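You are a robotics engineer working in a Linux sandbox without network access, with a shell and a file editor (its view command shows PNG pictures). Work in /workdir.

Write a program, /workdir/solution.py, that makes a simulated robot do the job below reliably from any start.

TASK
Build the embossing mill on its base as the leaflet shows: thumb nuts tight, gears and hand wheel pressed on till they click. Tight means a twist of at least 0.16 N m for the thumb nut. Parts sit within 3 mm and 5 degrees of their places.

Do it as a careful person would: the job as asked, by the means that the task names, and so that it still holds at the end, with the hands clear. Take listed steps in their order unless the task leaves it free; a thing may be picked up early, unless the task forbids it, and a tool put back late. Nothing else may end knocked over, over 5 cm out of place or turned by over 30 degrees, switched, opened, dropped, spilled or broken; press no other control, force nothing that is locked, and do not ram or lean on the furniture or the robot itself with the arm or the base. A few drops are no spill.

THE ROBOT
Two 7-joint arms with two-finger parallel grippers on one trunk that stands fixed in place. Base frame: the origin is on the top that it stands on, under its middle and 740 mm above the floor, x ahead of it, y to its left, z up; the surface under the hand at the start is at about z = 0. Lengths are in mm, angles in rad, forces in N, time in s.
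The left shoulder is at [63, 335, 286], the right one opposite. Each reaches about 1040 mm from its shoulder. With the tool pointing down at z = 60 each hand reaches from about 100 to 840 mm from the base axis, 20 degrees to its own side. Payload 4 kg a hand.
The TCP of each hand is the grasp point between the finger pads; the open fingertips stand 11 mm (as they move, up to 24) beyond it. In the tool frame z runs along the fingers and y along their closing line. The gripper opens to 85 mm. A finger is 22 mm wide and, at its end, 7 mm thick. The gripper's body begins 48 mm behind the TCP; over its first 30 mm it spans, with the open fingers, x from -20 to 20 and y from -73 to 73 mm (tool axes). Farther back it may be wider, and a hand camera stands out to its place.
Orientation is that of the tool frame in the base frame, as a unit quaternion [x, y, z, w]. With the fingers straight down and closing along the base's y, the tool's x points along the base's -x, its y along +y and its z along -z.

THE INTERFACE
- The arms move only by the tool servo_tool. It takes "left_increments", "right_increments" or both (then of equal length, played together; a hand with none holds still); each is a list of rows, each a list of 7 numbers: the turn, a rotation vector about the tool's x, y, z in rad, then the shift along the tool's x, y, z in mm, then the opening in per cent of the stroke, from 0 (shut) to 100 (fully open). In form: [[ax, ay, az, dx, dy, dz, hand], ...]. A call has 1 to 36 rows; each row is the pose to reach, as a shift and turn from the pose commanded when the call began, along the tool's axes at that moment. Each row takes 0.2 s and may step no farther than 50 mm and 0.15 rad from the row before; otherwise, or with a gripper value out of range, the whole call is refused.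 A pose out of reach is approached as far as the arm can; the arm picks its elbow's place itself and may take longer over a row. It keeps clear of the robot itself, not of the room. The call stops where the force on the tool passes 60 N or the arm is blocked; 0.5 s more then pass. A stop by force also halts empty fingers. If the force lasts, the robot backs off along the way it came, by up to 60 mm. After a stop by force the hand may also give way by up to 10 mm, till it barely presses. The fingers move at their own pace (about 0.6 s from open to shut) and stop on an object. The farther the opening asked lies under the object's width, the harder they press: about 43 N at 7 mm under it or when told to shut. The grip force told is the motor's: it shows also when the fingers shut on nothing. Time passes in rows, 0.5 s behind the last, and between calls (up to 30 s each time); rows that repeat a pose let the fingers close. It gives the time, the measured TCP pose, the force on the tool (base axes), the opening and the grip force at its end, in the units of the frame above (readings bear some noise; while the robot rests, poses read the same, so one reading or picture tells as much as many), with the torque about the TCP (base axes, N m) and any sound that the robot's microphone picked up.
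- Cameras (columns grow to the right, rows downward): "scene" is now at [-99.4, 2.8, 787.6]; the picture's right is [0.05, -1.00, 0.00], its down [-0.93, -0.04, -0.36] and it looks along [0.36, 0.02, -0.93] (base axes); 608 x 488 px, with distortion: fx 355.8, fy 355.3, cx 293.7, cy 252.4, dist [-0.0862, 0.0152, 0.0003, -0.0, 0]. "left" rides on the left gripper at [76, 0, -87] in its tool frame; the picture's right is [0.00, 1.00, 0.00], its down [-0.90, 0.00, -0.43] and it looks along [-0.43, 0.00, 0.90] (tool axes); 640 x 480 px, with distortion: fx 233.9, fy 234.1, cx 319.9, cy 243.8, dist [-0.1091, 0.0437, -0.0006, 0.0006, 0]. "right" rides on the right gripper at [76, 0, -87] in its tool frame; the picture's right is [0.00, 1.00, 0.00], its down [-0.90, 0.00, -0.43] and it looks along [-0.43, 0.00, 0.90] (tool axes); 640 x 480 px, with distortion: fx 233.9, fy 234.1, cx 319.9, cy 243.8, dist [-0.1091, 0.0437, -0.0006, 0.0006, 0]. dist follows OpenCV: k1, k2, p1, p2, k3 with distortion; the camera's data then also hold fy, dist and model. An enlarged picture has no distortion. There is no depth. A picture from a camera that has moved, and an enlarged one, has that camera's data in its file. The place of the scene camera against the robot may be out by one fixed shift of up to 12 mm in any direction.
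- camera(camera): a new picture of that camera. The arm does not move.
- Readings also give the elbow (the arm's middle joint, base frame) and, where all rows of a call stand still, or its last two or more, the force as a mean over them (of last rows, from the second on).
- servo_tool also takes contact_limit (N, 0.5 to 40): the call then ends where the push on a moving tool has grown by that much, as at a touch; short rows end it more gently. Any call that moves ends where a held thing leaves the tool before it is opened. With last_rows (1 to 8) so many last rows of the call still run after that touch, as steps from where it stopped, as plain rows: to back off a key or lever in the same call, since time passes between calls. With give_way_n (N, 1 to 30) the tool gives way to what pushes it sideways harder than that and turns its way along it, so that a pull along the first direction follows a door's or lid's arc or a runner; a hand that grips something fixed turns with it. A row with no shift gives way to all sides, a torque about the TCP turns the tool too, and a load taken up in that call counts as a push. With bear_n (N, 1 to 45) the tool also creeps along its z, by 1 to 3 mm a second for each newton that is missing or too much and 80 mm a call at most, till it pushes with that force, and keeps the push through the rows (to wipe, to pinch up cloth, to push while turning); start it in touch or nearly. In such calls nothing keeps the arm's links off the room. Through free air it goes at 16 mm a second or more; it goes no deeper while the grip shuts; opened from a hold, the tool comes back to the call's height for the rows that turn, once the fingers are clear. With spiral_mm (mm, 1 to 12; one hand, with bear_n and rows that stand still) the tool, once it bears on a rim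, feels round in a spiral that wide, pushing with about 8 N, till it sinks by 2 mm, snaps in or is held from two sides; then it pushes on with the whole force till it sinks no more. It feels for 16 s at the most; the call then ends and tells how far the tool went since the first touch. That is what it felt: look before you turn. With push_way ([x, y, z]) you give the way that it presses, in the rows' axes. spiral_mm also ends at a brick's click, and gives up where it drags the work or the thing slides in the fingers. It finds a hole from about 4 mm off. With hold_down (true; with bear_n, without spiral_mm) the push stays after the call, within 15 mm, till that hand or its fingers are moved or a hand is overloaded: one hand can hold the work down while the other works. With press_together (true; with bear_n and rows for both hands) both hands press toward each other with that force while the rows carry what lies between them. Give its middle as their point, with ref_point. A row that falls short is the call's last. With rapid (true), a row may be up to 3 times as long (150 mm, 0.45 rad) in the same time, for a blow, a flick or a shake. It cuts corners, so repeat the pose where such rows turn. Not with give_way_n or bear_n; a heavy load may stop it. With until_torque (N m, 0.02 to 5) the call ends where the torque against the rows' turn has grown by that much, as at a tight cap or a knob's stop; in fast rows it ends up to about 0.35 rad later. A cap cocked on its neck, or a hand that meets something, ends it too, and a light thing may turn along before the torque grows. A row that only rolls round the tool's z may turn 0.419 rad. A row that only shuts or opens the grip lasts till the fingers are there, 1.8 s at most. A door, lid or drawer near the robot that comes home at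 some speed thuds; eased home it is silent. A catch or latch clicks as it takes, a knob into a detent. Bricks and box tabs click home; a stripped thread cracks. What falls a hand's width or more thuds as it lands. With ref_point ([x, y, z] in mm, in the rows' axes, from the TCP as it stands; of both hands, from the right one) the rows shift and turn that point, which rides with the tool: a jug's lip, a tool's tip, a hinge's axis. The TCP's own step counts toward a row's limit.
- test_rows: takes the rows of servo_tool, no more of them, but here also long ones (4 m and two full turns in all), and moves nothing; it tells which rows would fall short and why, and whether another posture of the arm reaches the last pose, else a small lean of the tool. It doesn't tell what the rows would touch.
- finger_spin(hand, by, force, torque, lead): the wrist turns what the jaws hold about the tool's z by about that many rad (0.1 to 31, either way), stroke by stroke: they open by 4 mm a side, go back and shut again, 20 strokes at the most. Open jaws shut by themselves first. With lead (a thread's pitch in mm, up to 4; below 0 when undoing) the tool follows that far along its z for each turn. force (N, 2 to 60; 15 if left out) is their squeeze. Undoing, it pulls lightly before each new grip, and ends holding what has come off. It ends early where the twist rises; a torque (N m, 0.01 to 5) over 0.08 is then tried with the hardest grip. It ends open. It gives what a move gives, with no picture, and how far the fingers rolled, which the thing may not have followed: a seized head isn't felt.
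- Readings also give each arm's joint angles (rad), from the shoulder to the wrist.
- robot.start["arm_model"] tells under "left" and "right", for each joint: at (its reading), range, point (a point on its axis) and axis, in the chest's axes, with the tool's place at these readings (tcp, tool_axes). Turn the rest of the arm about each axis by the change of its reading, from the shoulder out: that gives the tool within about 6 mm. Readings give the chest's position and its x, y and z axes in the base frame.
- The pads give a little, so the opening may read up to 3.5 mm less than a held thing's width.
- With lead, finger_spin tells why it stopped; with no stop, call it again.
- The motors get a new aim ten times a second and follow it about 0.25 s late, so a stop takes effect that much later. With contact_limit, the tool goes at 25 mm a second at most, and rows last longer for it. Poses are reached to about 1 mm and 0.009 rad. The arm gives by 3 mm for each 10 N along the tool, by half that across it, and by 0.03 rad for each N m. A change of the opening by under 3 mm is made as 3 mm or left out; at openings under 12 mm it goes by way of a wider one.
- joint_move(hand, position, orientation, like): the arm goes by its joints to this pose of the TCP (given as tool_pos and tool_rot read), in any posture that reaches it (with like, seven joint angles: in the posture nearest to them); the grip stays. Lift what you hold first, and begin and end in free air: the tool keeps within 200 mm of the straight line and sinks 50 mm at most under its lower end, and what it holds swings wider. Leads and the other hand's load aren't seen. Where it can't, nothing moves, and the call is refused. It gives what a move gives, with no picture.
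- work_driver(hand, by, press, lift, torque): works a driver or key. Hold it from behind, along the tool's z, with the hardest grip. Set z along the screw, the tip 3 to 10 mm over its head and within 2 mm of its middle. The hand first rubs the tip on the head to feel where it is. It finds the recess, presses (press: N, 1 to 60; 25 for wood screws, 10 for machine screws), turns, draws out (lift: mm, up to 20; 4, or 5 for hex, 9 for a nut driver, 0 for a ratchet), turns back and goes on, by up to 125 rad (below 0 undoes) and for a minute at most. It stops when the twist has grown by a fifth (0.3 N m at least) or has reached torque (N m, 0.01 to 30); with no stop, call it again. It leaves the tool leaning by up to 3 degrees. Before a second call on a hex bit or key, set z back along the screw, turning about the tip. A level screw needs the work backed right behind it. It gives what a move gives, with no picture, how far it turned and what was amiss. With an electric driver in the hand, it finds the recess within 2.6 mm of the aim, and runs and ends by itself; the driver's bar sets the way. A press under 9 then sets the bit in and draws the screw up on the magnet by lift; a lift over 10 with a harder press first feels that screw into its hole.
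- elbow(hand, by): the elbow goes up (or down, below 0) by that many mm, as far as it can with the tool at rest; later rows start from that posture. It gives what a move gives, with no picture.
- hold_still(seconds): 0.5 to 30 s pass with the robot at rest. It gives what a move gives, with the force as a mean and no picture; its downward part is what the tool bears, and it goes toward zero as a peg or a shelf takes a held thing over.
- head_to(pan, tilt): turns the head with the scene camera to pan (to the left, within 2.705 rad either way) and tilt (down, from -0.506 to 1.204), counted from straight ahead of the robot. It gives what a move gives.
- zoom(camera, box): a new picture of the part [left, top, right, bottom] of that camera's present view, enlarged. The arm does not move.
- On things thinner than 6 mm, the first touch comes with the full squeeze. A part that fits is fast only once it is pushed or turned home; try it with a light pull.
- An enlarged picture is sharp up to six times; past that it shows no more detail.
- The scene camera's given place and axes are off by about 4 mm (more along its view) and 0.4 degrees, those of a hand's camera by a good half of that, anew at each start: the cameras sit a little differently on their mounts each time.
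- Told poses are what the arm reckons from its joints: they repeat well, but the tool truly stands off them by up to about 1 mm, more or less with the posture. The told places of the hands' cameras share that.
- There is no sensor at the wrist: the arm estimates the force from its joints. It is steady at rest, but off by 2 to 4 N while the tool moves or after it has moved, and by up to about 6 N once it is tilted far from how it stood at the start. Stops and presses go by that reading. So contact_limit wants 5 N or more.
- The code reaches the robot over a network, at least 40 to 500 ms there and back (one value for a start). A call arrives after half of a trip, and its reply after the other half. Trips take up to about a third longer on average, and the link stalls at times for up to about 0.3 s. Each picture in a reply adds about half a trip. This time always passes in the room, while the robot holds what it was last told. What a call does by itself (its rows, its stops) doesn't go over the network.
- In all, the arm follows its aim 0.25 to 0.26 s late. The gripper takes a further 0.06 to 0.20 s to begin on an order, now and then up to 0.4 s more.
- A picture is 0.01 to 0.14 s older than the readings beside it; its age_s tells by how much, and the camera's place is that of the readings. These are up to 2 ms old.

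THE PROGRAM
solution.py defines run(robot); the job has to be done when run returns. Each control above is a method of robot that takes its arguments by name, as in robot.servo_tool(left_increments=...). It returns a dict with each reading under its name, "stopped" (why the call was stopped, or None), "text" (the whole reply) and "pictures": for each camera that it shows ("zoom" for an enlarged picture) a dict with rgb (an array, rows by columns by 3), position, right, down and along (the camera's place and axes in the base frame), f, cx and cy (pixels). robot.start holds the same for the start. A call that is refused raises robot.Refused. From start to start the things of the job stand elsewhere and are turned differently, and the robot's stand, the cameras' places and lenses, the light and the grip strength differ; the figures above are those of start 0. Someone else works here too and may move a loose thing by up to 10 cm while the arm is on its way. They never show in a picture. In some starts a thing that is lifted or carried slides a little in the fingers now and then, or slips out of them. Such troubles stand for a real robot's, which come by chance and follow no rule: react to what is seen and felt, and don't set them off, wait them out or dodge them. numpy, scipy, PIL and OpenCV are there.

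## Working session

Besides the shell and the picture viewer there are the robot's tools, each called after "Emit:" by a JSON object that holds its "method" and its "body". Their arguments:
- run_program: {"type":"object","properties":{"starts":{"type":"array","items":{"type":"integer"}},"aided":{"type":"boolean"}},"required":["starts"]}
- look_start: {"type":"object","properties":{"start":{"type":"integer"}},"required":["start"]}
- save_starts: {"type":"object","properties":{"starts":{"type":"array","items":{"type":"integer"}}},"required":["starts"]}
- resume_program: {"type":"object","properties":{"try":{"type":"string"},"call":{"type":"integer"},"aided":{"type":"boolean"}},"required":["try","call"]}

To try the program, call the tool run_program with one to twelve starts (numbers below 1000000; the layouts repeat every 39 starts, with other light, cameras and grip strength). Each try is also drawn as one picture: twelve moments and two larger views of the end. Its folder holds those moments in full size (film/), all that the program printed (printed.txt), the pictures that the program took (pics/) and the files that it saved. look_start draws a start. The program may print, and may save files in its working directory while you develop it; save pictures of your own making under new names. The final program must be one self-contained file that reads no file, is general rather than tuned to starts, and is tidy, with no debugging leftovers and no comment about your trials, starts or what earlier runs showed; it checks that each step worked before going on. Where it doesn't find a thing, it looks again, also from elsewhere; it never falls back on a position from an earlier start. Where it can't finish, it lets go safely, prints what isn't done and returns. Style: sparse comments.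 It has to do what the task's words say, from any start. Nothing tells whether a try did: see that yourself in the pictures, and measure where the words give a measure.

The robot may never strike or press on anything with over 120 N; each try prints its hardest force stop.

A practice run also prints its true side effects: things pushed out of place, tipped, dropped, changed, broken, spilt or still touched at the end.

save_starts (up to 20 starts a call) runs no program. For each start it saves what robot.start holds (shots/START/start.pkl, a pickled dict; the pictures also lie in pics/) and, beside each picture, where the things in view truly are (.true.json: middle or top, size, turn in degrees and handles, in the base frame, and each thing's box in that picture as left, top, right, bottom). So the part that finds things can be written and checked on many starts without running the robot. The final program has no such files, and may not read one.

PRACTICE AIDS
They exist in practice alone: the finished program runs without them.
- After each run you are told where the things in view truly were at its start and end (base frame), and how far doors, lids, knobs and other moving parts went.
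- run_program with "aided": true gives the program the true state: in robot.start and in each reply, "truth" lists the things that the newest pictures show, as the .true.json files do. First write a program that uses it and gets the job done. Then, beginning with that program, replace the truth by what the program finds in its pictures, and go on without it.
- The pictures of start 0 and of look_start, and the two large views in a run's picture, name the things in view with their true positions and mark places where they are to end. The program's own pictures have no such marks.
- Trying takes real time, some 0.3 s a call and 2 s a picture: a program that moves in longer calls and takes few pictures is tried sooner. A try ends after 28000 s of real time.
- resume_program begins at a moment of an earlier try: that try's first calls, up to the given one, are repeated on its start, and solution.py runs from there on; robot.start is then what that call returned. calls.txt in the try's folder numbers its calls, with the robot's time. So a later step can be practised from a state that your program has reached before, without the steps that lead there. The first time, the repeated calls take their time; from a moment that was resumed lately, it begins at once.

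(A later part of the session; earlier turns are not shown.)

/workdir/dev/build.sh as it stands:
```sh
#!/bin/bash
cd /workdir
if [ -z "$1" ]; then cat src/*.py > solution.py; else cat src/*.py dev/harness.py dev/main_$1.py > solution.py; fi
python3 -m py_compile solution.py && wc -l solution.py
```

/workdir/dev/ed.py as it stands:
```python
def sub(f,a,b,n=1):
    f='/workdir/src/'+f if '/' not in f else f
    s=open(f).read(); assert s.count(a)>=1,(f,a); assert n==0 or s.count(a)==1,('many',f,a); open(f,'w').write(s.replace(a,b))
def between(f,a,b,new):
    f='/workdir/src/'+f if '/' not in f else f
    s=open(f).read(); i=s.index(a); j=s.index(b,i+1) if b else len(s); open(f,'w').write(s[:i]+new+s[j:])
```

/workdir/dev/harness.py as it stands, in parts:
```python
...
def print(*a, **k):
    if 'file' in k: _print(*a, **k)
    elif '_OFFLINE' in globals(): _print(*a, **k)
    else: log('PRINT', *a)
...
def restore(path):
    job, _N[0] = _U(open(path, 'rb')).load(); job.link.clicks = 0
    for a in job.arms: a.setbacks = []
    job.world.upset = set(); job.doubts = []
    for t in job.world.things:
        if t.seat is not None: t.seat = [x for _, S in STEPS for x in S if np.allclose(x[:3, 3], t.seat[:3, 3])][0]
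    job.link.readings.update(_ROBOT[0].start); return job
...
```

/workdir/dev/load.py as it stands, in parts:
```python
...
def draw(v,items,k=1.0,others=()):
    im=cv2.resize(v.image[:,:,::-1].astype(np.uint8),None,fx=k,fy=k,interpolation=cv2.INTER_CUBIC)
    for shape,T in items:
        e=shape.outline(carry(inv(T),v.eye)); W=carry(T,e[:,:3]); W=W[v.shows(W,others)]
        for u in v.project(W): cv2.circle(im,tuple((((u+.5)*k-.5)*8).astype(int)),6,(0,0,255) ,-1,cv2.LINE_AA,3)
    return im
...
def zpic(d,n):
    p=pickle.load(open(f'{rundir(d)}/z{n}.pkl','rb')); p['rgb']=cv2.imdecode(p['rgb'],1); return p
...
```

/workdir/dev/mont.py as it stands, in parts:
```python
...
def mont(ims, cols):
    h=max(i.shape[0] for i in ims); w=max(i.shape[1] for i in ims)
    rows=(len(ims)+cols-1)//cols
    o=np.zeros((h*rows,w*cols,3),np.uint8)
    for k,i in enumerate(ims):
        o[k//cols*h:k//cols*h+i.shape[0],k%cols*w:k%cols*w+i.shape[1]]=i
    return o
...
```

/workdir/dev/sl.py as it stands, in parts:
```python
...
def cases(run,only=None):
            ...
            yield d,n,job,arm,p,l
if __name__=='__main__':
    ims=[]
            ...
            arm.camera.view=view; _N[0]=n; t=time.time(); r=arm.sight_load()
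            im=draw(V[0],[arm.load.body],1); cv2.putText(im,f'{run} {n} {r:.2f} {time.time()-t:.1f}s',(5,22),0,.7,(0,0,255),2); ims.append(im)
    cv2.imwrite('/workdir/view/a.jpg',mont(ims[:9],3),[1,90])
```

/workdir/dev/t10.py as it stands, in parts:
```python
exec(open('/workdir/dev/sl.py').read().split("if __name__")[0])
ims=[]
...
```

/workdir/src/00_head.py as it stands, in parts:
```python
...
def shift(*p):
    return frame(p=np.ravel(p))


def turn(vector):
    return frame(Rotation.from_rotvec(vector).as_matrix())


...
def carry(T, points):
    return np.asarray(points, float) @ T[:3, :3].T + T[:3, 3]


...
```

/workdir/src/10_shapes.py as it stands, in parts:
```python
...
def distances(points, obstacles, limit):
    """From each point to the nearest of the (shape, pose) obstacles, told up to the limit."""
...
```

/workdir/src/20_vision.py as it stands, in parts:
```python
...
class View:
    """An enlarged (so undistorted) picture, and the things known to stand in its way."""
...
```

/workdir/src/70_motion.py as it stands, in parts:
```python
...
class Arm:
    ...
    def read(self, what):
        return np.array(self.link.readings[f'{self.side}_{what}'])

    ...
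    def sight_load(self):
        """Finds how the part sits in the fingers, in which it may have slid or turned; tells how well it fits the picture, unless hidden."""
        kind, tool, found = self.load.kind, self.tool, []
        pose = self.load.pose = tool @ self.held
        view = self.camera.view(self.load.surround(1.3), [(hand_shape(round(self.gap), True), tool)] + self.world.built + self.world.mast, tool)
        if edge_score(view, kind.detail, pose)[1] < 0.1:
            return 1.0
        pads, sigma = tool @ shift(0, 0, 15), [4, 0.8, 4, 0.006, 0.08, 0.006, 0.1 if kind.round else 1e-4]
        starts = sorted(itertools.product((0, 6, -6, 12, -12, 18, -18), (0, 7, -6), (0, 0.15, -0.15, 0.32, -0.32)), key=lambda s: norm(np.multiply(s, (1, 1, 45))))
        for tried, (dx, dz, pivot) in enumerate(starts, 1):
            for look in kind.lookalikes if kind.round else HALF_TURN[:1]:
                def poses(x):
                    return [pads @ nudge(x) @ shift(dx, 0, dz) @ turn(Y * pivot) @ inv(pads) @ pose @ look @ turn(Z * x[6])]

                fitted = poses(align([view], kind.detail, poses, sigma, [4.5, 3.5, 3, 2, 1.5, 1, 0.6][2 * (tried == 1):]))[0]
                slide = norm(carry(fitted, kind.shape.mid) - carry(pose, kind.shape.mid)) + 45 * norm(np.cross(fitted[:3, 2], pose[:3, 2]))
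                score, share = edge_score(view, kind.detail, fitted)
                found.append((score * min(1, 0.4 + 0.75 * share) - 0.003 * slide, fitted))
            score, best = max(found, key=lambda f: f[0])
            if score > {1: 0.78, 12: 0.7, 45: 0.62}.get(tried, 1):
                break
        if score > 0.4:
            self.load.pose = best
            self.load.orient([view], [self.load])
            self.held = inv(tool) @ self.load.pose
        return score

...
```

View /workdir/view/a.jpg

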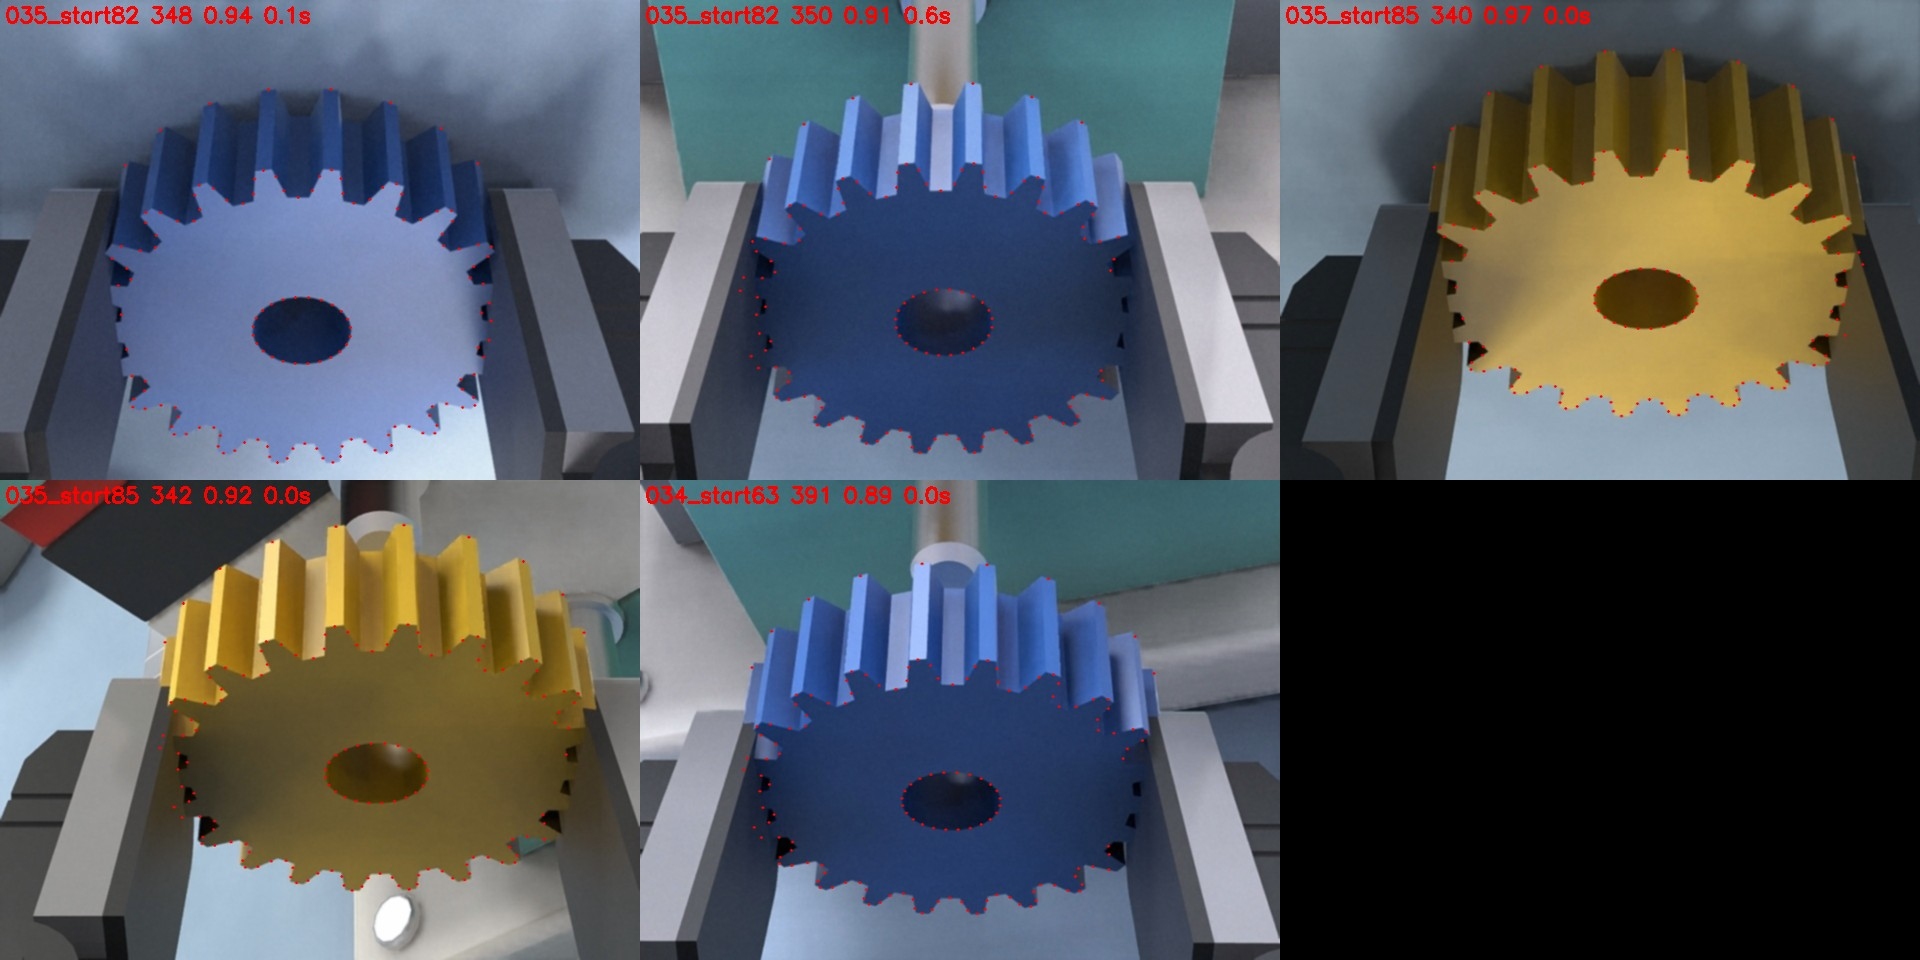

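```bash
cd /workdir && cat > /tmp/e.py <<'E'
exec(open('/workdir/dev/ed.py').read())
sub('70_motion.py','''        starts = sorted(itertools.product((0, 6, -6, 12, -12, 18, -18), (0, 7, -6), (0, 0.15, -0.15, 0.32, -0.32)), key=lambda s: norm(np.multiply(s, (1, 1, 45))))
        for tried, (dx, dz, pivot) in enumerate(starts, 1):
''','''        starts = [(0, 2, 0, 0), (0, -2, 0, 0), *itertools.product((0, 6, -6, 12, -12, 18, -18), [0], (0, 7, -6), (0, 0.15, -0.15, 0.32, -0.32))]
        for tried, (*slid, pivot) in enumerate(sorted(starts, key=lambda s: norm(np.multiply(s, (1, 1, 1, 45)))), 1):
''')
sub('70_motion.py',"shift(dx, 0, dz) @ turn(Y * pivot)","shift(slid) @ turn(Y * pivot)")
sub('70_motion.py',"{1: 0.78, 12: 0.7, 45: 0.62}","{1: 0.78, 14: 0.7, 47: 0.62}")
E
python3 /tmp/e.py; cat > dev/sl2.py <<'E'
exec(open('/workdir/dev/sl.py').read().split("if __name__")[0])
ims=[]
for a in sys.argv[1:]:
    run,_,ns=a.partition(':'); held=None
    for d,n,job,arm,p,l in cases(run,[int(x) for x in ns.split(',')]):
        V=[]
        if held is not None: arm.held=held
        def view(points=None,blockers=(),carrier=None): V.append(View(p,arm.camera.correction,blockers)); return V[-1]
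        arm.camera.view=view; _N[0]=n; t=time.time(); r=arm.sight_load(); held=arm.held
    im=draw(V[0],[arm.load.body],1); cv2.putText(im,f'{run} {n} {r:.2f} {time.time()-t:.1f}s',(5,22),0,.7,(0,0,255),2); ims.append(im)
cv2.imwrite('/workdir/view/a.jpg',mont(ims[:9],3),[1,90])
E
grep -n "sight_load" runs/034_start71/log.txt | grep -B1 "\[557" | cut -c1-100;  grep -n "sight_load" runs/034_start76/log.txt | grep -B1 "\[476" | cut -c1-100; grep -n "sight_load" runs/034_start63/log.txt | grep -B1 "\[391" | cut -c1-100; dev/l 034_start71 548 562;  dev/l 035_start97 420 432
```

```text
871:[539 1796s r3278] sight_load 0.95 moved [ 0.04 -0.29 -0.  ] [ 0.   -0.17  0.  ] at [-0.23  0.62 
906:[557 2014s r3515] sight_load 0.11 moved [0. 0. 0.] [-0. -0. -0.] at [ 0.12  0.   19.98]
788:[474 1620s r3129] sight_load 0.96 moved [-1.15  1.31 -0.  ] [-0.02  0.06 -0.09] at [ 4.88  1.43 
791:[476 1627s r3148] sight_load 0.47 moved [-0.13 -0.4  -3.74] [2.38 2.9  5.84] at [ 4.75  1.03 15.
690:[389 1404s r2774] sight_load 0.98 moved [ 0.05 -0.8   0.4 ] [-0.19 -0.1  -0.42] at [ 6.08 -0.69 
693:[391 1410s r2792] sight_load 0.49 moved [-2.94  1.02  4.41] [-1.2  -6.8  -3.81] at [ 3.15  0.33 
548 sv left 2 {} [267.7, -59.9, 191.2] gap 38.4 F [-1.1, 0.9, -3.1]  
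549 offset ('thumb nut', 0.85, ([ 0.48, -0.4 , -0.6 , -0.16, 0.7 , 0. ])) (1.0s)
549 RESULT True
549 CKPT p17 call 549
549 ===== 18 yellow gear
549 choose ('yellow gear', 'right', 5.23, 'grasp', ([ 3.48, -0. , 25.66, -0. , -169.98, -0. ]), 'tilt', 10, 'open', 56.4, 'rel', 0.0, ([ 0., -83., 94.])) (3.8s)
550 sv left 22 {} [522.2, 329.1, 795.7] gap 38.4 F [-1.3, -2.5, -0.6]  
551 sv right 1 {'cl': 40} [524.1, -329.2, 793.8] gap 56.4 F [2.5, 0.1, 0.0]  
552 sv right 34 {} [112.5, 25.9, 111.8] gap 56.4 F [1.0, -0.5, -0.2]  
553 update 3 [('yellow gear', 110.7, 23.8, 6.2, 12, 'r0t0', 1.31)]
553 choose ('yellow gear', 'right', 3.4, 'grasp', ([ 3.47, -0. , 25.65, 0. , -169.99, 0. ]), 'tilt', 10, 'open', 56.4, 'rel', 0.0, ([ 0., -83., 94.])) (1.4s)
554 sv right 2 {} [114.6, 24.1, 41.2] gap 56.4 F [1.6, -1.6, 1.8]  
555 sv right 1 {'cl': 9} [114.4, 25.0, 26.0] gap 56.4 F [0.0, 0.0, 1.7]  
556 sv right 1 {'cl': 40} [114.4, 25.1, 26.2] gap 39.1 F [0.1, 0.2, 2.2]  
557 sight_load 0.11 moved [0. 0. 0.] [-0. -0. -0.] at [ 0.12 0. 19.98]
557 PRINT the yellow gear is not where the fingers expected it; trying again
558 sv right 1 {'cl': 40} [114.4, 25.0, 26.2] gap 57.1 F [0.1, 0.0, 1.7]  
559 sv right 2 {'cl': 20} [114.3, 25.0, 96.0] gap 57.1 F [1.4, -1.4, 1.0]  
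560 sv right 1 {'cl': 40} [114.3, 25.0, 96.0] gap 85.2 F [1.4, -1.3, 0.8]  
561 sv right 16 {} [110.8, 27.8, 239.7] gap 85.2 F [0.7, -1.1, -0.6]  
562 update 3 [('blue gear', 79.9, -116.3, 6.0, 12, 'r0t0', 1.62), ('yellow gear', 109.4, 25.8, 6.0, 16, 'r0t0', 1.36)]
420 update 4 [('hand wheel', 214.7, -374.3, 20.8, -15, 'r0t0', 1.67), ('thumb nut', 216.6, -334.7, 11.5, 94, 'r1t91', 1.59), ('yellow gear', 334.8, -311.3, 6.0, 9, 'r0t0', 0.92)]
420 choose ('thumb nut', 'left', 2.58, 'grasp', ([ 3. , 17.7 , 9. , -0. , 127.28, -127.28]), 'tilt', 1, 'open', np.int64(34), 'rel', 0.0, 'RELOCATE') (1.9s)
421 sv left 1 {'cl': 40} [222.7, -334.7, 113.3] gap 34.5 F [-0.4, -1.4, 0.0]  
422 sv left 15 {} [216.6, -331.4, 113.9] gap 34.5 F [-1.3, -1.2, -0.4]  
423 update 4 [('hand wheel', 214.8, -374.4, 20.6, -14, 'r0t0', 1.74), ('thumb nut', 217.4, -334.4, 12.8, 94, 'r1t90', 1.35)]
423 choose ('thumb nut', 'left', 2.48, 'grasp', ([ 3. , 16.13, 9. , -0. , 127.28, -127.28]), 'tilt', 0, 'open', np.int64(34), 'rel', 0.0, 'RELOCATE') (2.0s)
424 sv left 2 {} [217.5, -331.9, 57.7] gap 34.5 F [-0.7, -2.0, -0.8]  
425 sv left 1 {'cl': 9} [217.3, -331.5, 28.4] gap 34.5 F [-0.3, -1.1, -0.2]  
426 sv left 1 {'cl': 40} [216.9, -331.3, 28.5] gap 18.0 F [-1.2, -0.7, 0.1]  
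427 sight_load 0.51 moved [ 0.89 -0.48 -2.37] [ 0. -0.35 -0.02] at [ 3.96 -0.48 13.76]
428 sv left 26 {} [520.7, -419.1, 56.4] gap 18.0 F [-0.6, -3.7, 1.0]  
429 sight_load 0.77 moved [ 1.6 1.3 -0.92] [ 0.15 -9.22 -0.01] at [ 5.56 0.82 12.83]
430 sv left 2 {} [522.6, -423.7, 35.5] gap 18.0 F [-2.3, -2.2, -0.4]  
431 sv left 6 {'cl': 6} [522.9, -424.0, 28.3] gap 18.0 F [-0.8, -1.6, 2.7]  
432 sv left 1 {'cl': 40} [521.5, -424.0, 26.0] gap 24.8 F [-1.9, -0.5, 1.0]  
```

```bash
cd /workdir && OMP_NUM_THREADS=1 python3 dev/sl2.py 035_start82:348,350 035_start85:340,342 034_start63:389,391 034_start76:474,476 034_start71:557 034_start68:89,92
```

```text
[348 0s r0] sight_load 0.94 moved [ 0.21 -0.55 -1.79] [ 0.15 -0.1   0.92] at [ 0.19 -0.44 18.17]
[350 0s r1] sight_load 0.91 moved [-1.45  2.38 -0.03] [-0.14  0.14 -0.12] at [-1.26  1.95 18.13]
[340 0s r1] sight_load 0.97 moved [-0.27 -1.05 -0.11] [0.05 0.12 0.63] at [ 5.67 -0.94 19.51]
[342 0s r2] sight_load 0.91 moved [0.05 2.28 0.34] [0.03 0.14 0.12] at [ 5.72  1.33 19.85]
[389 0s r2] sight_load 0.97 moved [ 0.05 -0.8   0.39] [-0.19 -0.1  -0.42] at [ 6.09 -0.69 19.99]
[391 0s r2] sight_load 0.89 moved [-0.77  2.55 -0.69] [-0.03  0.07 -0.02] at [ 5.31  1.86 19.3 ]
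[474 0s r3] sight_load 0.96 moved [-1.16  1.31 -0.01] [-0.02  0.06 -0.09] at [ 4.88  1.43 19.6 ]
[476 0s r3] sight_load 0.9 moved [-1.77 -2.6  -0.2 ] [0.08 0.   0.11] at [ 3.11 -1.17 19.39]
[557 0s r9] sight_load 0.14 moved [0. 0. 0.] [0. 0. 0.] at [ 0.12  0.   19.97]
[89 0s r11] sight_load 0.6 moved [-0.94 -1.31 -2.17] [ 0.14 -0.43  0.02] at [-6.95 -1.31 15.  ]
[92 0s r13] sight_load 0.46 moved [ 1.76 -0.13 -0.13] [0.12 0.34 0.13] at [-5.19 -1.43 14.87]
```

View /workdir/view/a.jpg

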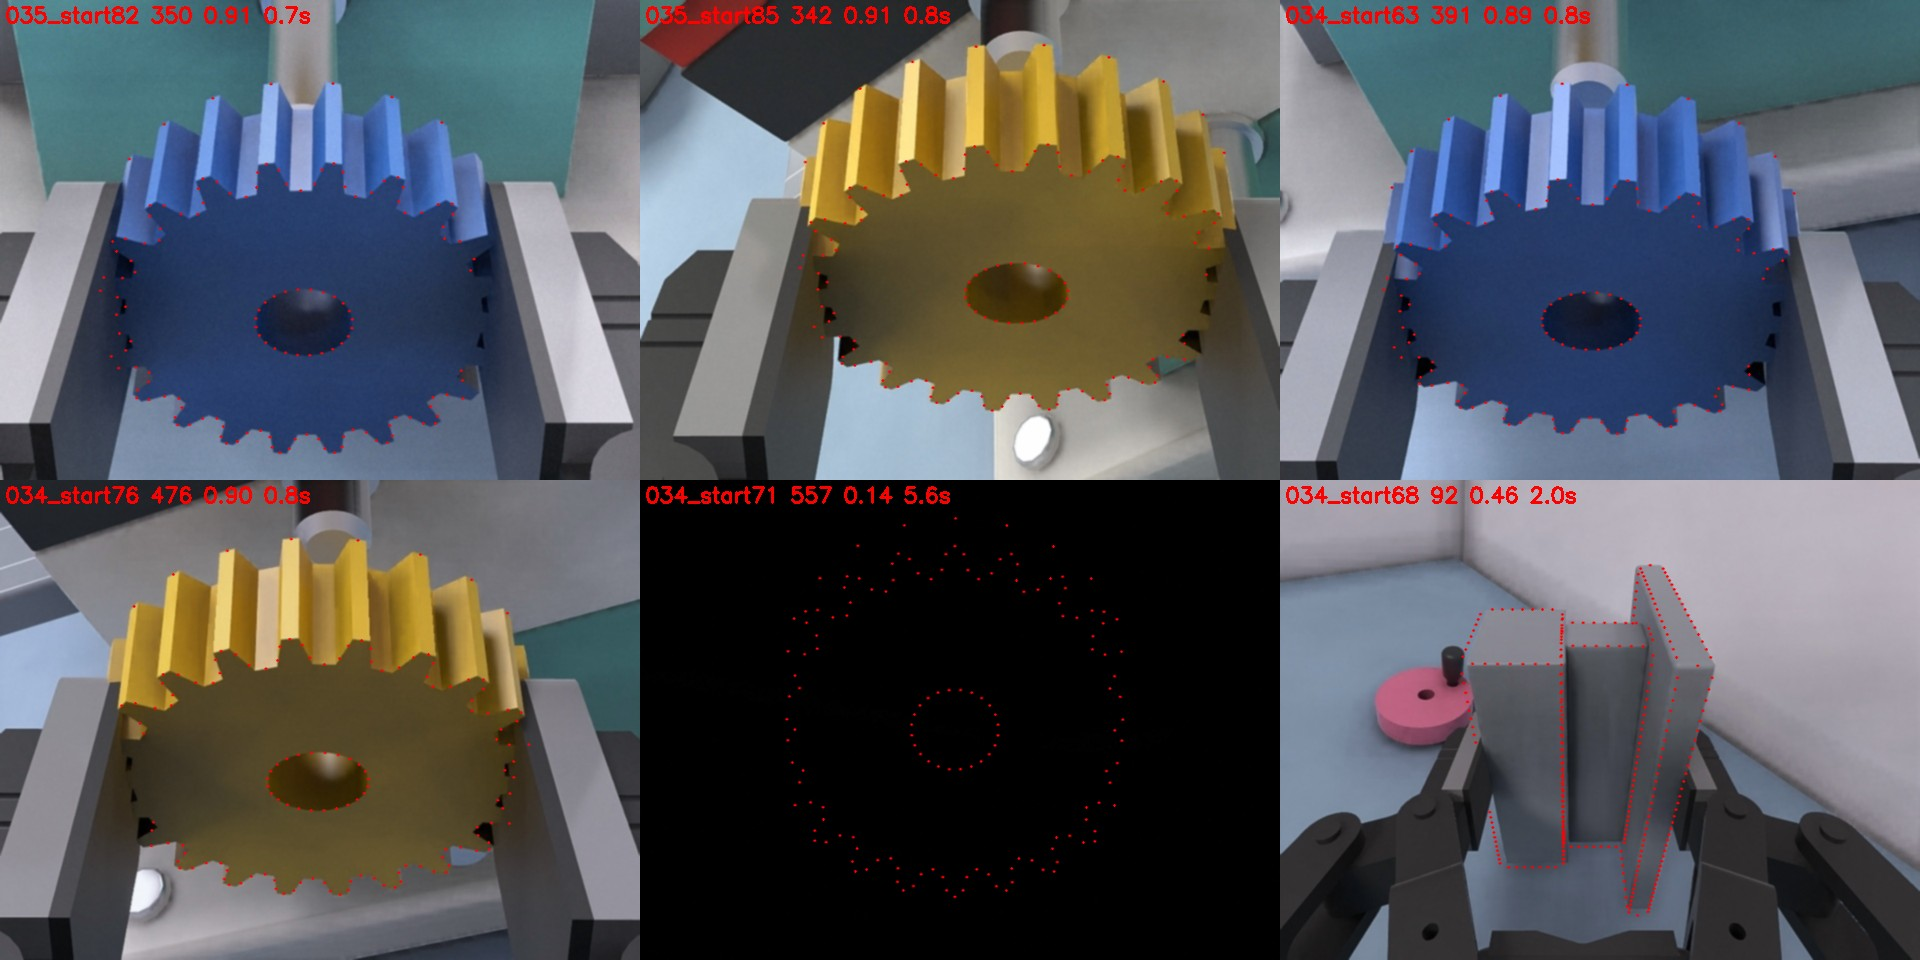

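```bash
cd /workdir && cat > /tmp/t.py <<'E'
exec(open('/workdir/dev/load.py').read())
p=zpic('runs/034_start71',557); print(p['position'],p['along'],p['readings']['head pan, tilt'],p['readings']['right_tool_pos'],p['readings']['right_tool_rot'],p['rgb'].max())
job=restore('runs/034_start71/p17.ck'); print(distances(np.array([p['position']]),job.world.mast,100), carry(turn(Z*-p['readings']['head pan, tilt'][0]),np.array(p['position'])))
ims=[zpic('runs/034_start71',n)['rgb'][:,:,::-1] for n in (553,557,562)]
cv2.imwrite('view/a.jpg',mont(ims,3))
E
OMP_NUM_THREADS=1 python3 /tmp/t.py
```

```text
[ 57.3  12.3 124.1] [ 0.26  0.06 -0.96] [0.19, 1.136] [114.4, 25.1, 26.2] [-0.105, 0.991, -0.006, -0.085] 4
[6.1] [ 58.59   1.26 124.1 ]
```

View /workdir/view/a.jpg

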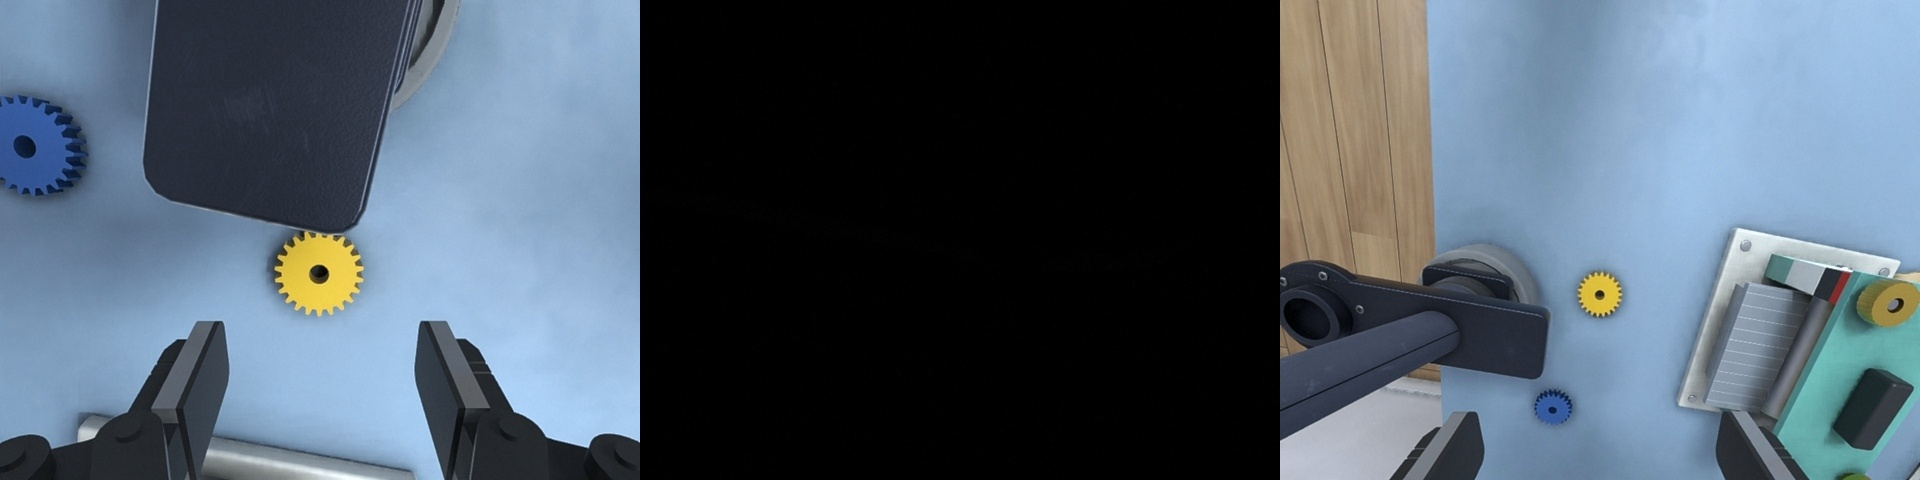

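```bash
cd /workdir && cat src/00_head.py src/10_shapes.py src/20_vision.py
```

```text
"""Builds the embossing mill: finds each part, plans a grasp that also suits its seat, fits it and checks it."""
import collections
import contextlib
import copy
import functools
import itertools

import cv2
import numpy as np
from numpy import pi
from numpy.linalg import inv, norm
from scipy.optimize import least_squares
from scipy.spatial import cKDTree
from scipy.spatial.transform import Rotation

X, Y, Z = np.eye(3)


class Trouble(Exception):
    """A step did not work; it may be tried again."""


class Hopeless(Exception):
    """Every way to go on has been tried."""


@contextlib.contextmanager
def excused():
    try:
        yield
    except Trouble as trouble:
        print(f'{trouble}; trying another way')


def frame(R=np.eye(3), p=(0, 0, 0)):
    T = np.eye(4)
    T[:3, :3], T[:3, 3] = R, p
    return T


def shift(*p):
    return frame(p=np.ravel(p))


def turn(vector):
    return frame(Rotation.from_rotvec(vector).as_matrix())


def nudge(x):
    return shift(x[:3]) @ turn(x[3:6])


def carry(T, points):
    return np.asarray(points, float) @ T[:3, :3].T + T[:3, 3]


def unit(v):
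    return v / norm(v, axis=-1, keepdims=True)


def rotvec(T):
    return Rotation.from_matrix(T[..., :3, :3]).as_rotvec()


def angle(A, B):
    """By how much two poses are turned against each other."""
    return np.arccos(np.clip(((A[..., :3, :3] * B[..., :3, :3]).sum((-1, -2)) - 1) / 2, -1, 1))


def apart(A, B):
    return norm(A[..., :3, 3] - B[..., :3, 3], axis=-1)


def between(A, B, t):
    return frame(A[:3, :3], A[:3, 3] + t * (B[:3, 3] - A[:3, 3])) @ turn(t * rotvec(inv(A) @ B))


def spaced(lo, hi, step):
    n = max(1, int(round((hi - lo) / step)))
    return lo + (np.arange(n) + 0.5) * (hi - lo) / n


# ---------------------------------------------------------------- shapes

class Solid:
    """A box, or a cylinder along one axis, given by its bounds."""

    def __init__(self, x, y, z, axis=None, edged=True, painted=True):
        self.lo, self.hi = np.array([v if np.ndim(v) else (-v, v) for v in (x, y, z)], float).T
        self.mid, self.half = (self.lo + self.hi) / 2, (self.hi - self.lo) / 2
        self.axis, self.edged, self.painted = axis, edged, painted
        if axis is not None:
            self.across = [(axis + 1) % 3, (axis + 2) % 3]
            self.radius = self.half[self.across[0]]

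    def distance(self, points):
        d = [np.abs(points[..., i] - self.mid[i]) for i in range(3)]
        if self.axis is None:
            d = [v - h for v, h in zip(d, self.half)]
        else:
            d = [np.sqrt(sum(d[i] ** 2 for i in self.across)) - self.radius, d[self.axis] - self.half[self.axis]]
        return np.sqrt(sum(np.maximum(v, 0) ** 2 for v in d)) + np.minimum(functools.reduce(np.maximum, d), 0)

    def hides(self, points, eye, grow):
        start, way = points - self.mid, eye - points + 1e-9
        a, b = (-self.half - grow - start) / way, (self.half + grow - start) / way
        enter, leave = np.maximum(np.minimum(a, b).max(1), 0), np.minimum(np.maximum(a, b).min(1), 1)
        if self.axis is not None:
            s, w = start[:, self.across], way[:, self.across]
            t = np.clip(-(s * w).sum(1) / (w * w).sum(1), enter, leave)
            return (enter < leave) & (norm(s + t[:, None] * w, axis=1) < self.radius + grow)
        return enter < leave

    def ring(self, angles):
        u, v = np.eye(3)[self.across]
        return np.outer(np.cos(angles), u) + np.outer(np.sin(angles), v)

    def corners(self):
        if self.axis is None:
            return self.mid + self.half * np.array(list(itertools.product((-1, 1), repeat=3)))
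        rim = self.mid + self.radius * self.ring(spaced(0, 2 * pi, 0.3))
        along = np.eye(3)[self.axis] * self.half
        return np.vstack([rim - along, rim + along])

    def edges(self, step):
        if self.axis is None:
            pairs = itertools.combinations(self.corners(), 2)
            return np.vstack([segment(a, b, step, 1.5) for a, b in pairs if np.count_nonzero(np.abs(a - b) > 1e-6) == 1])
        angles = spaced(0, 2 * pi, min(step / self.radius, 0.26))
        along = np.eye(3)[self.axis] * self.half
        return np.vstack([np.c_[self.mid + s * along + self.radius * self.ring(angles), self.ring(angles + pi / 2)] for s in (-1, 1)])

    def flanks(self, eye, step):
        d = (eye - self.mid)[self.across]
        if norm(d) < 1.05 * self.radius:
            return np.zeros((0, 6))
        angles = np.arctan2(d[1], d[0]) + np.array([-1, 1]) * np.arccos(self.radius / norm(d))
        along = np.eye(3)[self.axis] * self.half
        return np.vstack([segment(p - along, p + along, step, 0.7) for p in self.mid + self.radius * self.ring(angles)])

    def skin(self, step):
        grid = [np.linspace(a, b, int(np.ceil((b - a) / step)) + 1) for a, b in zip(self.lo, self.hi)]
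        points = np.stack(np.meshgrid(*grid), -1).reshape(-1, 3)
        points = points[np.abs(self.distance(points)) < 1e-6]
        if self.axis is None:
            return points
        rim = self.radius * self.ring(spaced(0, 2 * pi, min(step / self.radius, 0.8)))
        axis = self.mid + np.outer(grid[self.axis] - self.mid[self.axis], np.eye(3)[self.axis])
        return np.vstack([points, (axis[:, None] + rim).reshape(-1, 3)])


def rod(radius, z, x=0.0, y=0.0, **more):
    return Solid((x - radius, x + radius), (y - radius, y + radius), z, axis=2, **more)


def axle(radius, y, z=0.0, **more):
    return Solid(radius, y, (z - radius, z + radius), axis=1, **more)


def segment(a, b, step, trim=0.0):
    a, b = np.array(a, float), np.array(b, float)
    length = norm(b - a)
    trim = min(trim, length / 3)
    points = a + np.outer(spaced(trim, length - trim, step), (b - a) / length)
    return np.c_[points, np.tile((b - a) / length, (len(points), 1))]


def polygon(corners, step, trim=0.0):
    return np.vstack([segment(a, b, step, trim) for a, b in zip(corners, np.roll(corners, 1, 0))])


class Shape:
    """Solids less cuts, with the edges that a picture shows of them (rows of point and direction)."""

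    def __init__(self, solids, cuts=(), lines=(), step=2.0):
        self.solids, self.cuts, self.step = solids, cuts, step
        edges = np.vstack([np.zeros((0, 6))] + [s.edges(step) for s in [*solids, *cuts] if s.edged])
        keep = np.abs(self.distance(edges[:, :3])) < 0.05
        for cut in cuts:
            keep &= cut.distance(edges[:, :3]) > -0.05
            if cut.axis == 1:
                keep &= norm((edges[:, :3] - cut.mid)[:, cut.across], axis=1) > cut.radius - 0.05
        self.edges = np.vstack([edges[keep], *lines])
        self.corners = np.vstack([s.corners() for s in solids])
        self.box = Solid(*zip(self.corners.min(0), self.corners.max(0)))
        self.mid, self.radius = self.box.mid, norm(self.corners - self.box.mid, axis=1).max()

    def skin(self):
        return np.vstack([s.skin(np.clip(s.half.min() / 3, 4, 8)) for s in self.solids])

    def distance(self, points):
        return functools.reduce(np.minimum, (s.distance(points) for s in self.solids))

    def hides(self, points, eye, grow):
        hidden = self.box.hides(points, eye, grow + 0.2)
        if hidden.any():
            hidden[hidden] = np.any([s.hides(points[hidden], eye, grow) & (s.distance(eye) > 8) for s in self.solids], 0)
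        return hidden

    def outline(self, eye):
        round_ones = [s.flanks(eye, self.step) for s in self.solids if s.edged and s.axis is not None]
        edges = np.vstack([self.edges, *round_ones])
        return edges[~self.hides(edges[:, :3], eye, -0.15)]


def distances(points, obstacles, limit):
    """From each point to the nearest of the (shape, pose) obstacles, told up to the limit."""
    flat = np.ascontiguousarray(points.reshape(-1, 3).T)
    least, lo, hi = np.full(flat.shape[1], float(limit)), flat.min(1, initial=np.inf), flat.max(1, initial=-np.inf)
    poses = np.array([pose for _, pose in obstacles]).reshape(-1, 4, 4)
    mids, halves = (np.array([getattr(shape.box, a) for shape, _ in obstacles]).reshape(-1, 3, 1) for a in ('mid', 'half'))
    centres, extents = poses[:, :3, 3] + (poses[:, :3, :3] @ mids)[..., 0], (np.abs(poses[:, :3, :3]) @ halves)[..., 0] + limit
    for i in np.flatnonzero(((centres + extents > lo) & (centres - extents < hi)).all(1)):
        local = poses[i, :3, :3].T @ (flat - poses[i, :3, 3:])
        x, y, z = np.abs(local - mids[i]) < halves[i] + limit
        near = np.flatnonzero(x & y & z)
        if len(near):
            least[near] = np.minimum(least[near], obstacles[i][0].distance(local[:, near].T))
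    return least.reshape(points.shape[:-1])


def block(x, y, z, axis=None):
    return Shape([Solid(x, y, z, axis, edged=False)])


def strut(a, b, radius):
    z = unit(np.subtract(b, a))
    x = unit(np.cross(np.eye(3)[np.argmin(np.abs(z))], z))
    return block(radius, radius, (0, norm(np.subtract(b, a))), 2), frame(np.c_[x, np.cross(z, x), z], a)


# ---------------------------------------------------------------- pictures

def camera_frame(picture):
    axes = np.array([picture['right'], picture['down'], picture['along']]).T
    return frame(Rotation.from_matrix(axes).as_matrix(), picture['position'])


class View:
    """An enlarged (so undistorted) picture, and the things known to stand in its way."""

    def __init__(self, picture, correction=np.eye(4), blockers=()):
        self.told = camera_frame(picture)
        self.pose = self.told @ correction
        self.f, self.centre = picture['f'], np.array([picture['cx'], picture['cy']])
        self.image = cv2.GaussianBlur(picture['rgb'].astype(np.float32), (0, 0), 0.8)
        self.size = np.array(self.image.shape[1::-1])
        self.blockers = list(blockers)

    @property
    def eye(self):
        return self.pose[:3, 3]

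    def project(self, points):
        c = (points - self.eye) @ self.pose[:3, :3]
        return self.f * c[..., :2] / np.maximum(c[..., 2:], 1.0) + self.centre

    def ground(self, pixels, height):
        rays = ((pixels - self.centre) / self.f) @ self.pose[:3, :2].T + self.pose[:3, 2]
        return self.eye + rays * (height - self.eye[2]) / np.minimum(rays[..., 2:], -0.02)

    def window(self, zoom, corner):
        part = copy.copy(self)
        part.f, part.centre = self.f * zoom, (self.centre + 0.5) * zoom - 0.5 - corner
        return part

    def sample(self, pixels):
        return cv2.remap(self.image, pixels.astype(np.float32), None, cv2.INTER_LINEAR, borderMode=cv2.BORDER_REPLICATE)

    def shows(self, points, others=()):
        pixels = self.project(points)
        seen = ((pixels > 3) & (pixels < self.size - 4)).all(1)
        for shape, pose in [*self.blockers, *others]:
            index = np.flatnonzero(seen)
            if len(index):
                local = inv(pose)
                seen[index] = ~shape.hides(carry(local, points[index]), carry(local, self.eye), 0.5)
        return seen


def find_edges(view, shape, pose, reach, others=()):
    """For each visible edge point: the picture's edge within reach (mm) across it, and how clear that is."""
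    edges = shape.outline(carry(inv(pose), view.eye))
    edges = edges[view.shows(carry(pose, edges[:, :3]), others)]
    scale = view.f / norm(carry(pose, shape.mid) - view.eye)
    pixels = view.project(carry(pose, edges[:, :3]))
    along = view.project(carry(pose, edges[:, :3] + 0.1 * edges[:, 3:])) - pixels
    keep = norm(along, axis=1) > 0.02 * scale
    points, pixels, along = edges[keep, :3], pixels[keep], unit(along[keep])
    normal = along[:, ::-1] * (1, -1)
    if not len(points):
        return points, normal, np.zeros(0), np.zeros(0), np.zeros(0), scale
    n = int(np.clip(np.ceil(reach * scale), 2, 60))
    offsets = np.arange(-n - 2, n + 3)
    across = pixels[:, None] + normal[:, None] * offsets[:, None]
    profile = np.mean([view.sample(across + k * along[:, None]) for k in (-1.5, 0, 1.5)], 0)
    slope = norm(profile[:, 2:] - profile[:, :-2], axis=2) / np.sqrt(profile[:, 1:-1].mean(2) / 128 + 0.1)
    before, here, after = slope[:, :-2], slope[:, 1:-1], slope[:, 2:]
    clear = np.where((here >= before) & (here > after), here ** 2 / (here ** 2 + 12.0 ** 2), 0)
    best = np.argmax(clear * np.exp(-(offsets[2:-2] / n) ** 2), 1)
    before, here, after, clear = (a[np.arange(len(best)), best] for a in (before, here, after, clear))
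    offset = best - n + np.clip(0.5 * (after - before) / np.maximum(2 * here - before - after, 1e-6), -0.5, 0.5)
    return points, normal, (normal * pixels).sum(1) + offset, clear, offset, scale


def align(views, shape, poses_of, sigma, reaches, others=()):
    """The parameters, spread by sigma about zero, for which poses_of lays the shape on the views' edges."""
    sigma = np.asarray(sigma, float)
    x = np.zeros(len(sigma))
    for reach in reaches:
        found = [find_edges(v, shape, T, reach, others) for v, T in zip(views, poses_of(x))]
        weight = np.concatenate([f[3] for f in found])
        if weight.sum() < 5:
            break
        width = np.concatenate([np.full(len(f[3]), max(0.3 * reach, 0.6 / f[5])) for f in found])

        def misses(x):
            return np.concatenate([((v.project(carry(T, f[0])) * f[1]).sum(1) - f[2]) / f[5]
                                   for v, T, f in zip(views, poses_of(x), found)]) / width

        miss = misses(x)
        J = np.stack([(misses(x + step) - miss) * 1e3 for step in np.diag(sigma) * 1e-3], 1)
        u = np.zeros(len(x))
        for _ in range(6):
            w = 0.3 * weight / (1 + (miss + J @ u) ** 2) ** 1.5
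            u = -np.linalg.solve(J.T @ (J * w[:, None]) + np.eye(len(x)), J.T @ (w * miss) + x / sigma)
        x = x + u * sigma
    return x


def fit_pose(views, shape, pose, sigma, reaches, axes=np.eye(4), others=()):
    """The pose moved onto the views' edges; sigma holds for shifts and turns along the given axes."""
    pivot = frame(axes[:3, :3], carry(pose, shape.mid))
    rest = inv(pivot) @ pose
    x = align(views, shape, lambda x: [pivot @ nudge(x) @ rest] * len(views), sigma, reaches, others)
    return pivot @ nudge(x) @ rest


def edge_score(view, shape, pose, others=()):
    """How much of the visible outline lies on edges, each direction counting alike, and what share of it is visible."""
    points, normal, _, clear, offset, scale = find_edges(view, shape, pose, 1.0, others)
    if len(points) < 8:
        return 0.0, 0.0
    on_edge = np.sqrt(clear) * np.exp(-(offset / max(0.6 * scale, 1.3)) ** 2)
    alike = ((normal @ normal.T) ** 8).mean(1)
    return np.average(on_edge, weights=1 / (alike + 0.1)), len(points) / len(shape.outline(carry(inv(pose), view.eye)))
```

```bash
cd /workdir && echo "dict(drop=0, cap=900, tcap=3000, total=9000)" > dev/cfg.txt && dev/build.sh steps && rm -rf bak/src_037 && cp -r src bak/src_037
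```

```text
2411 solution.py
```

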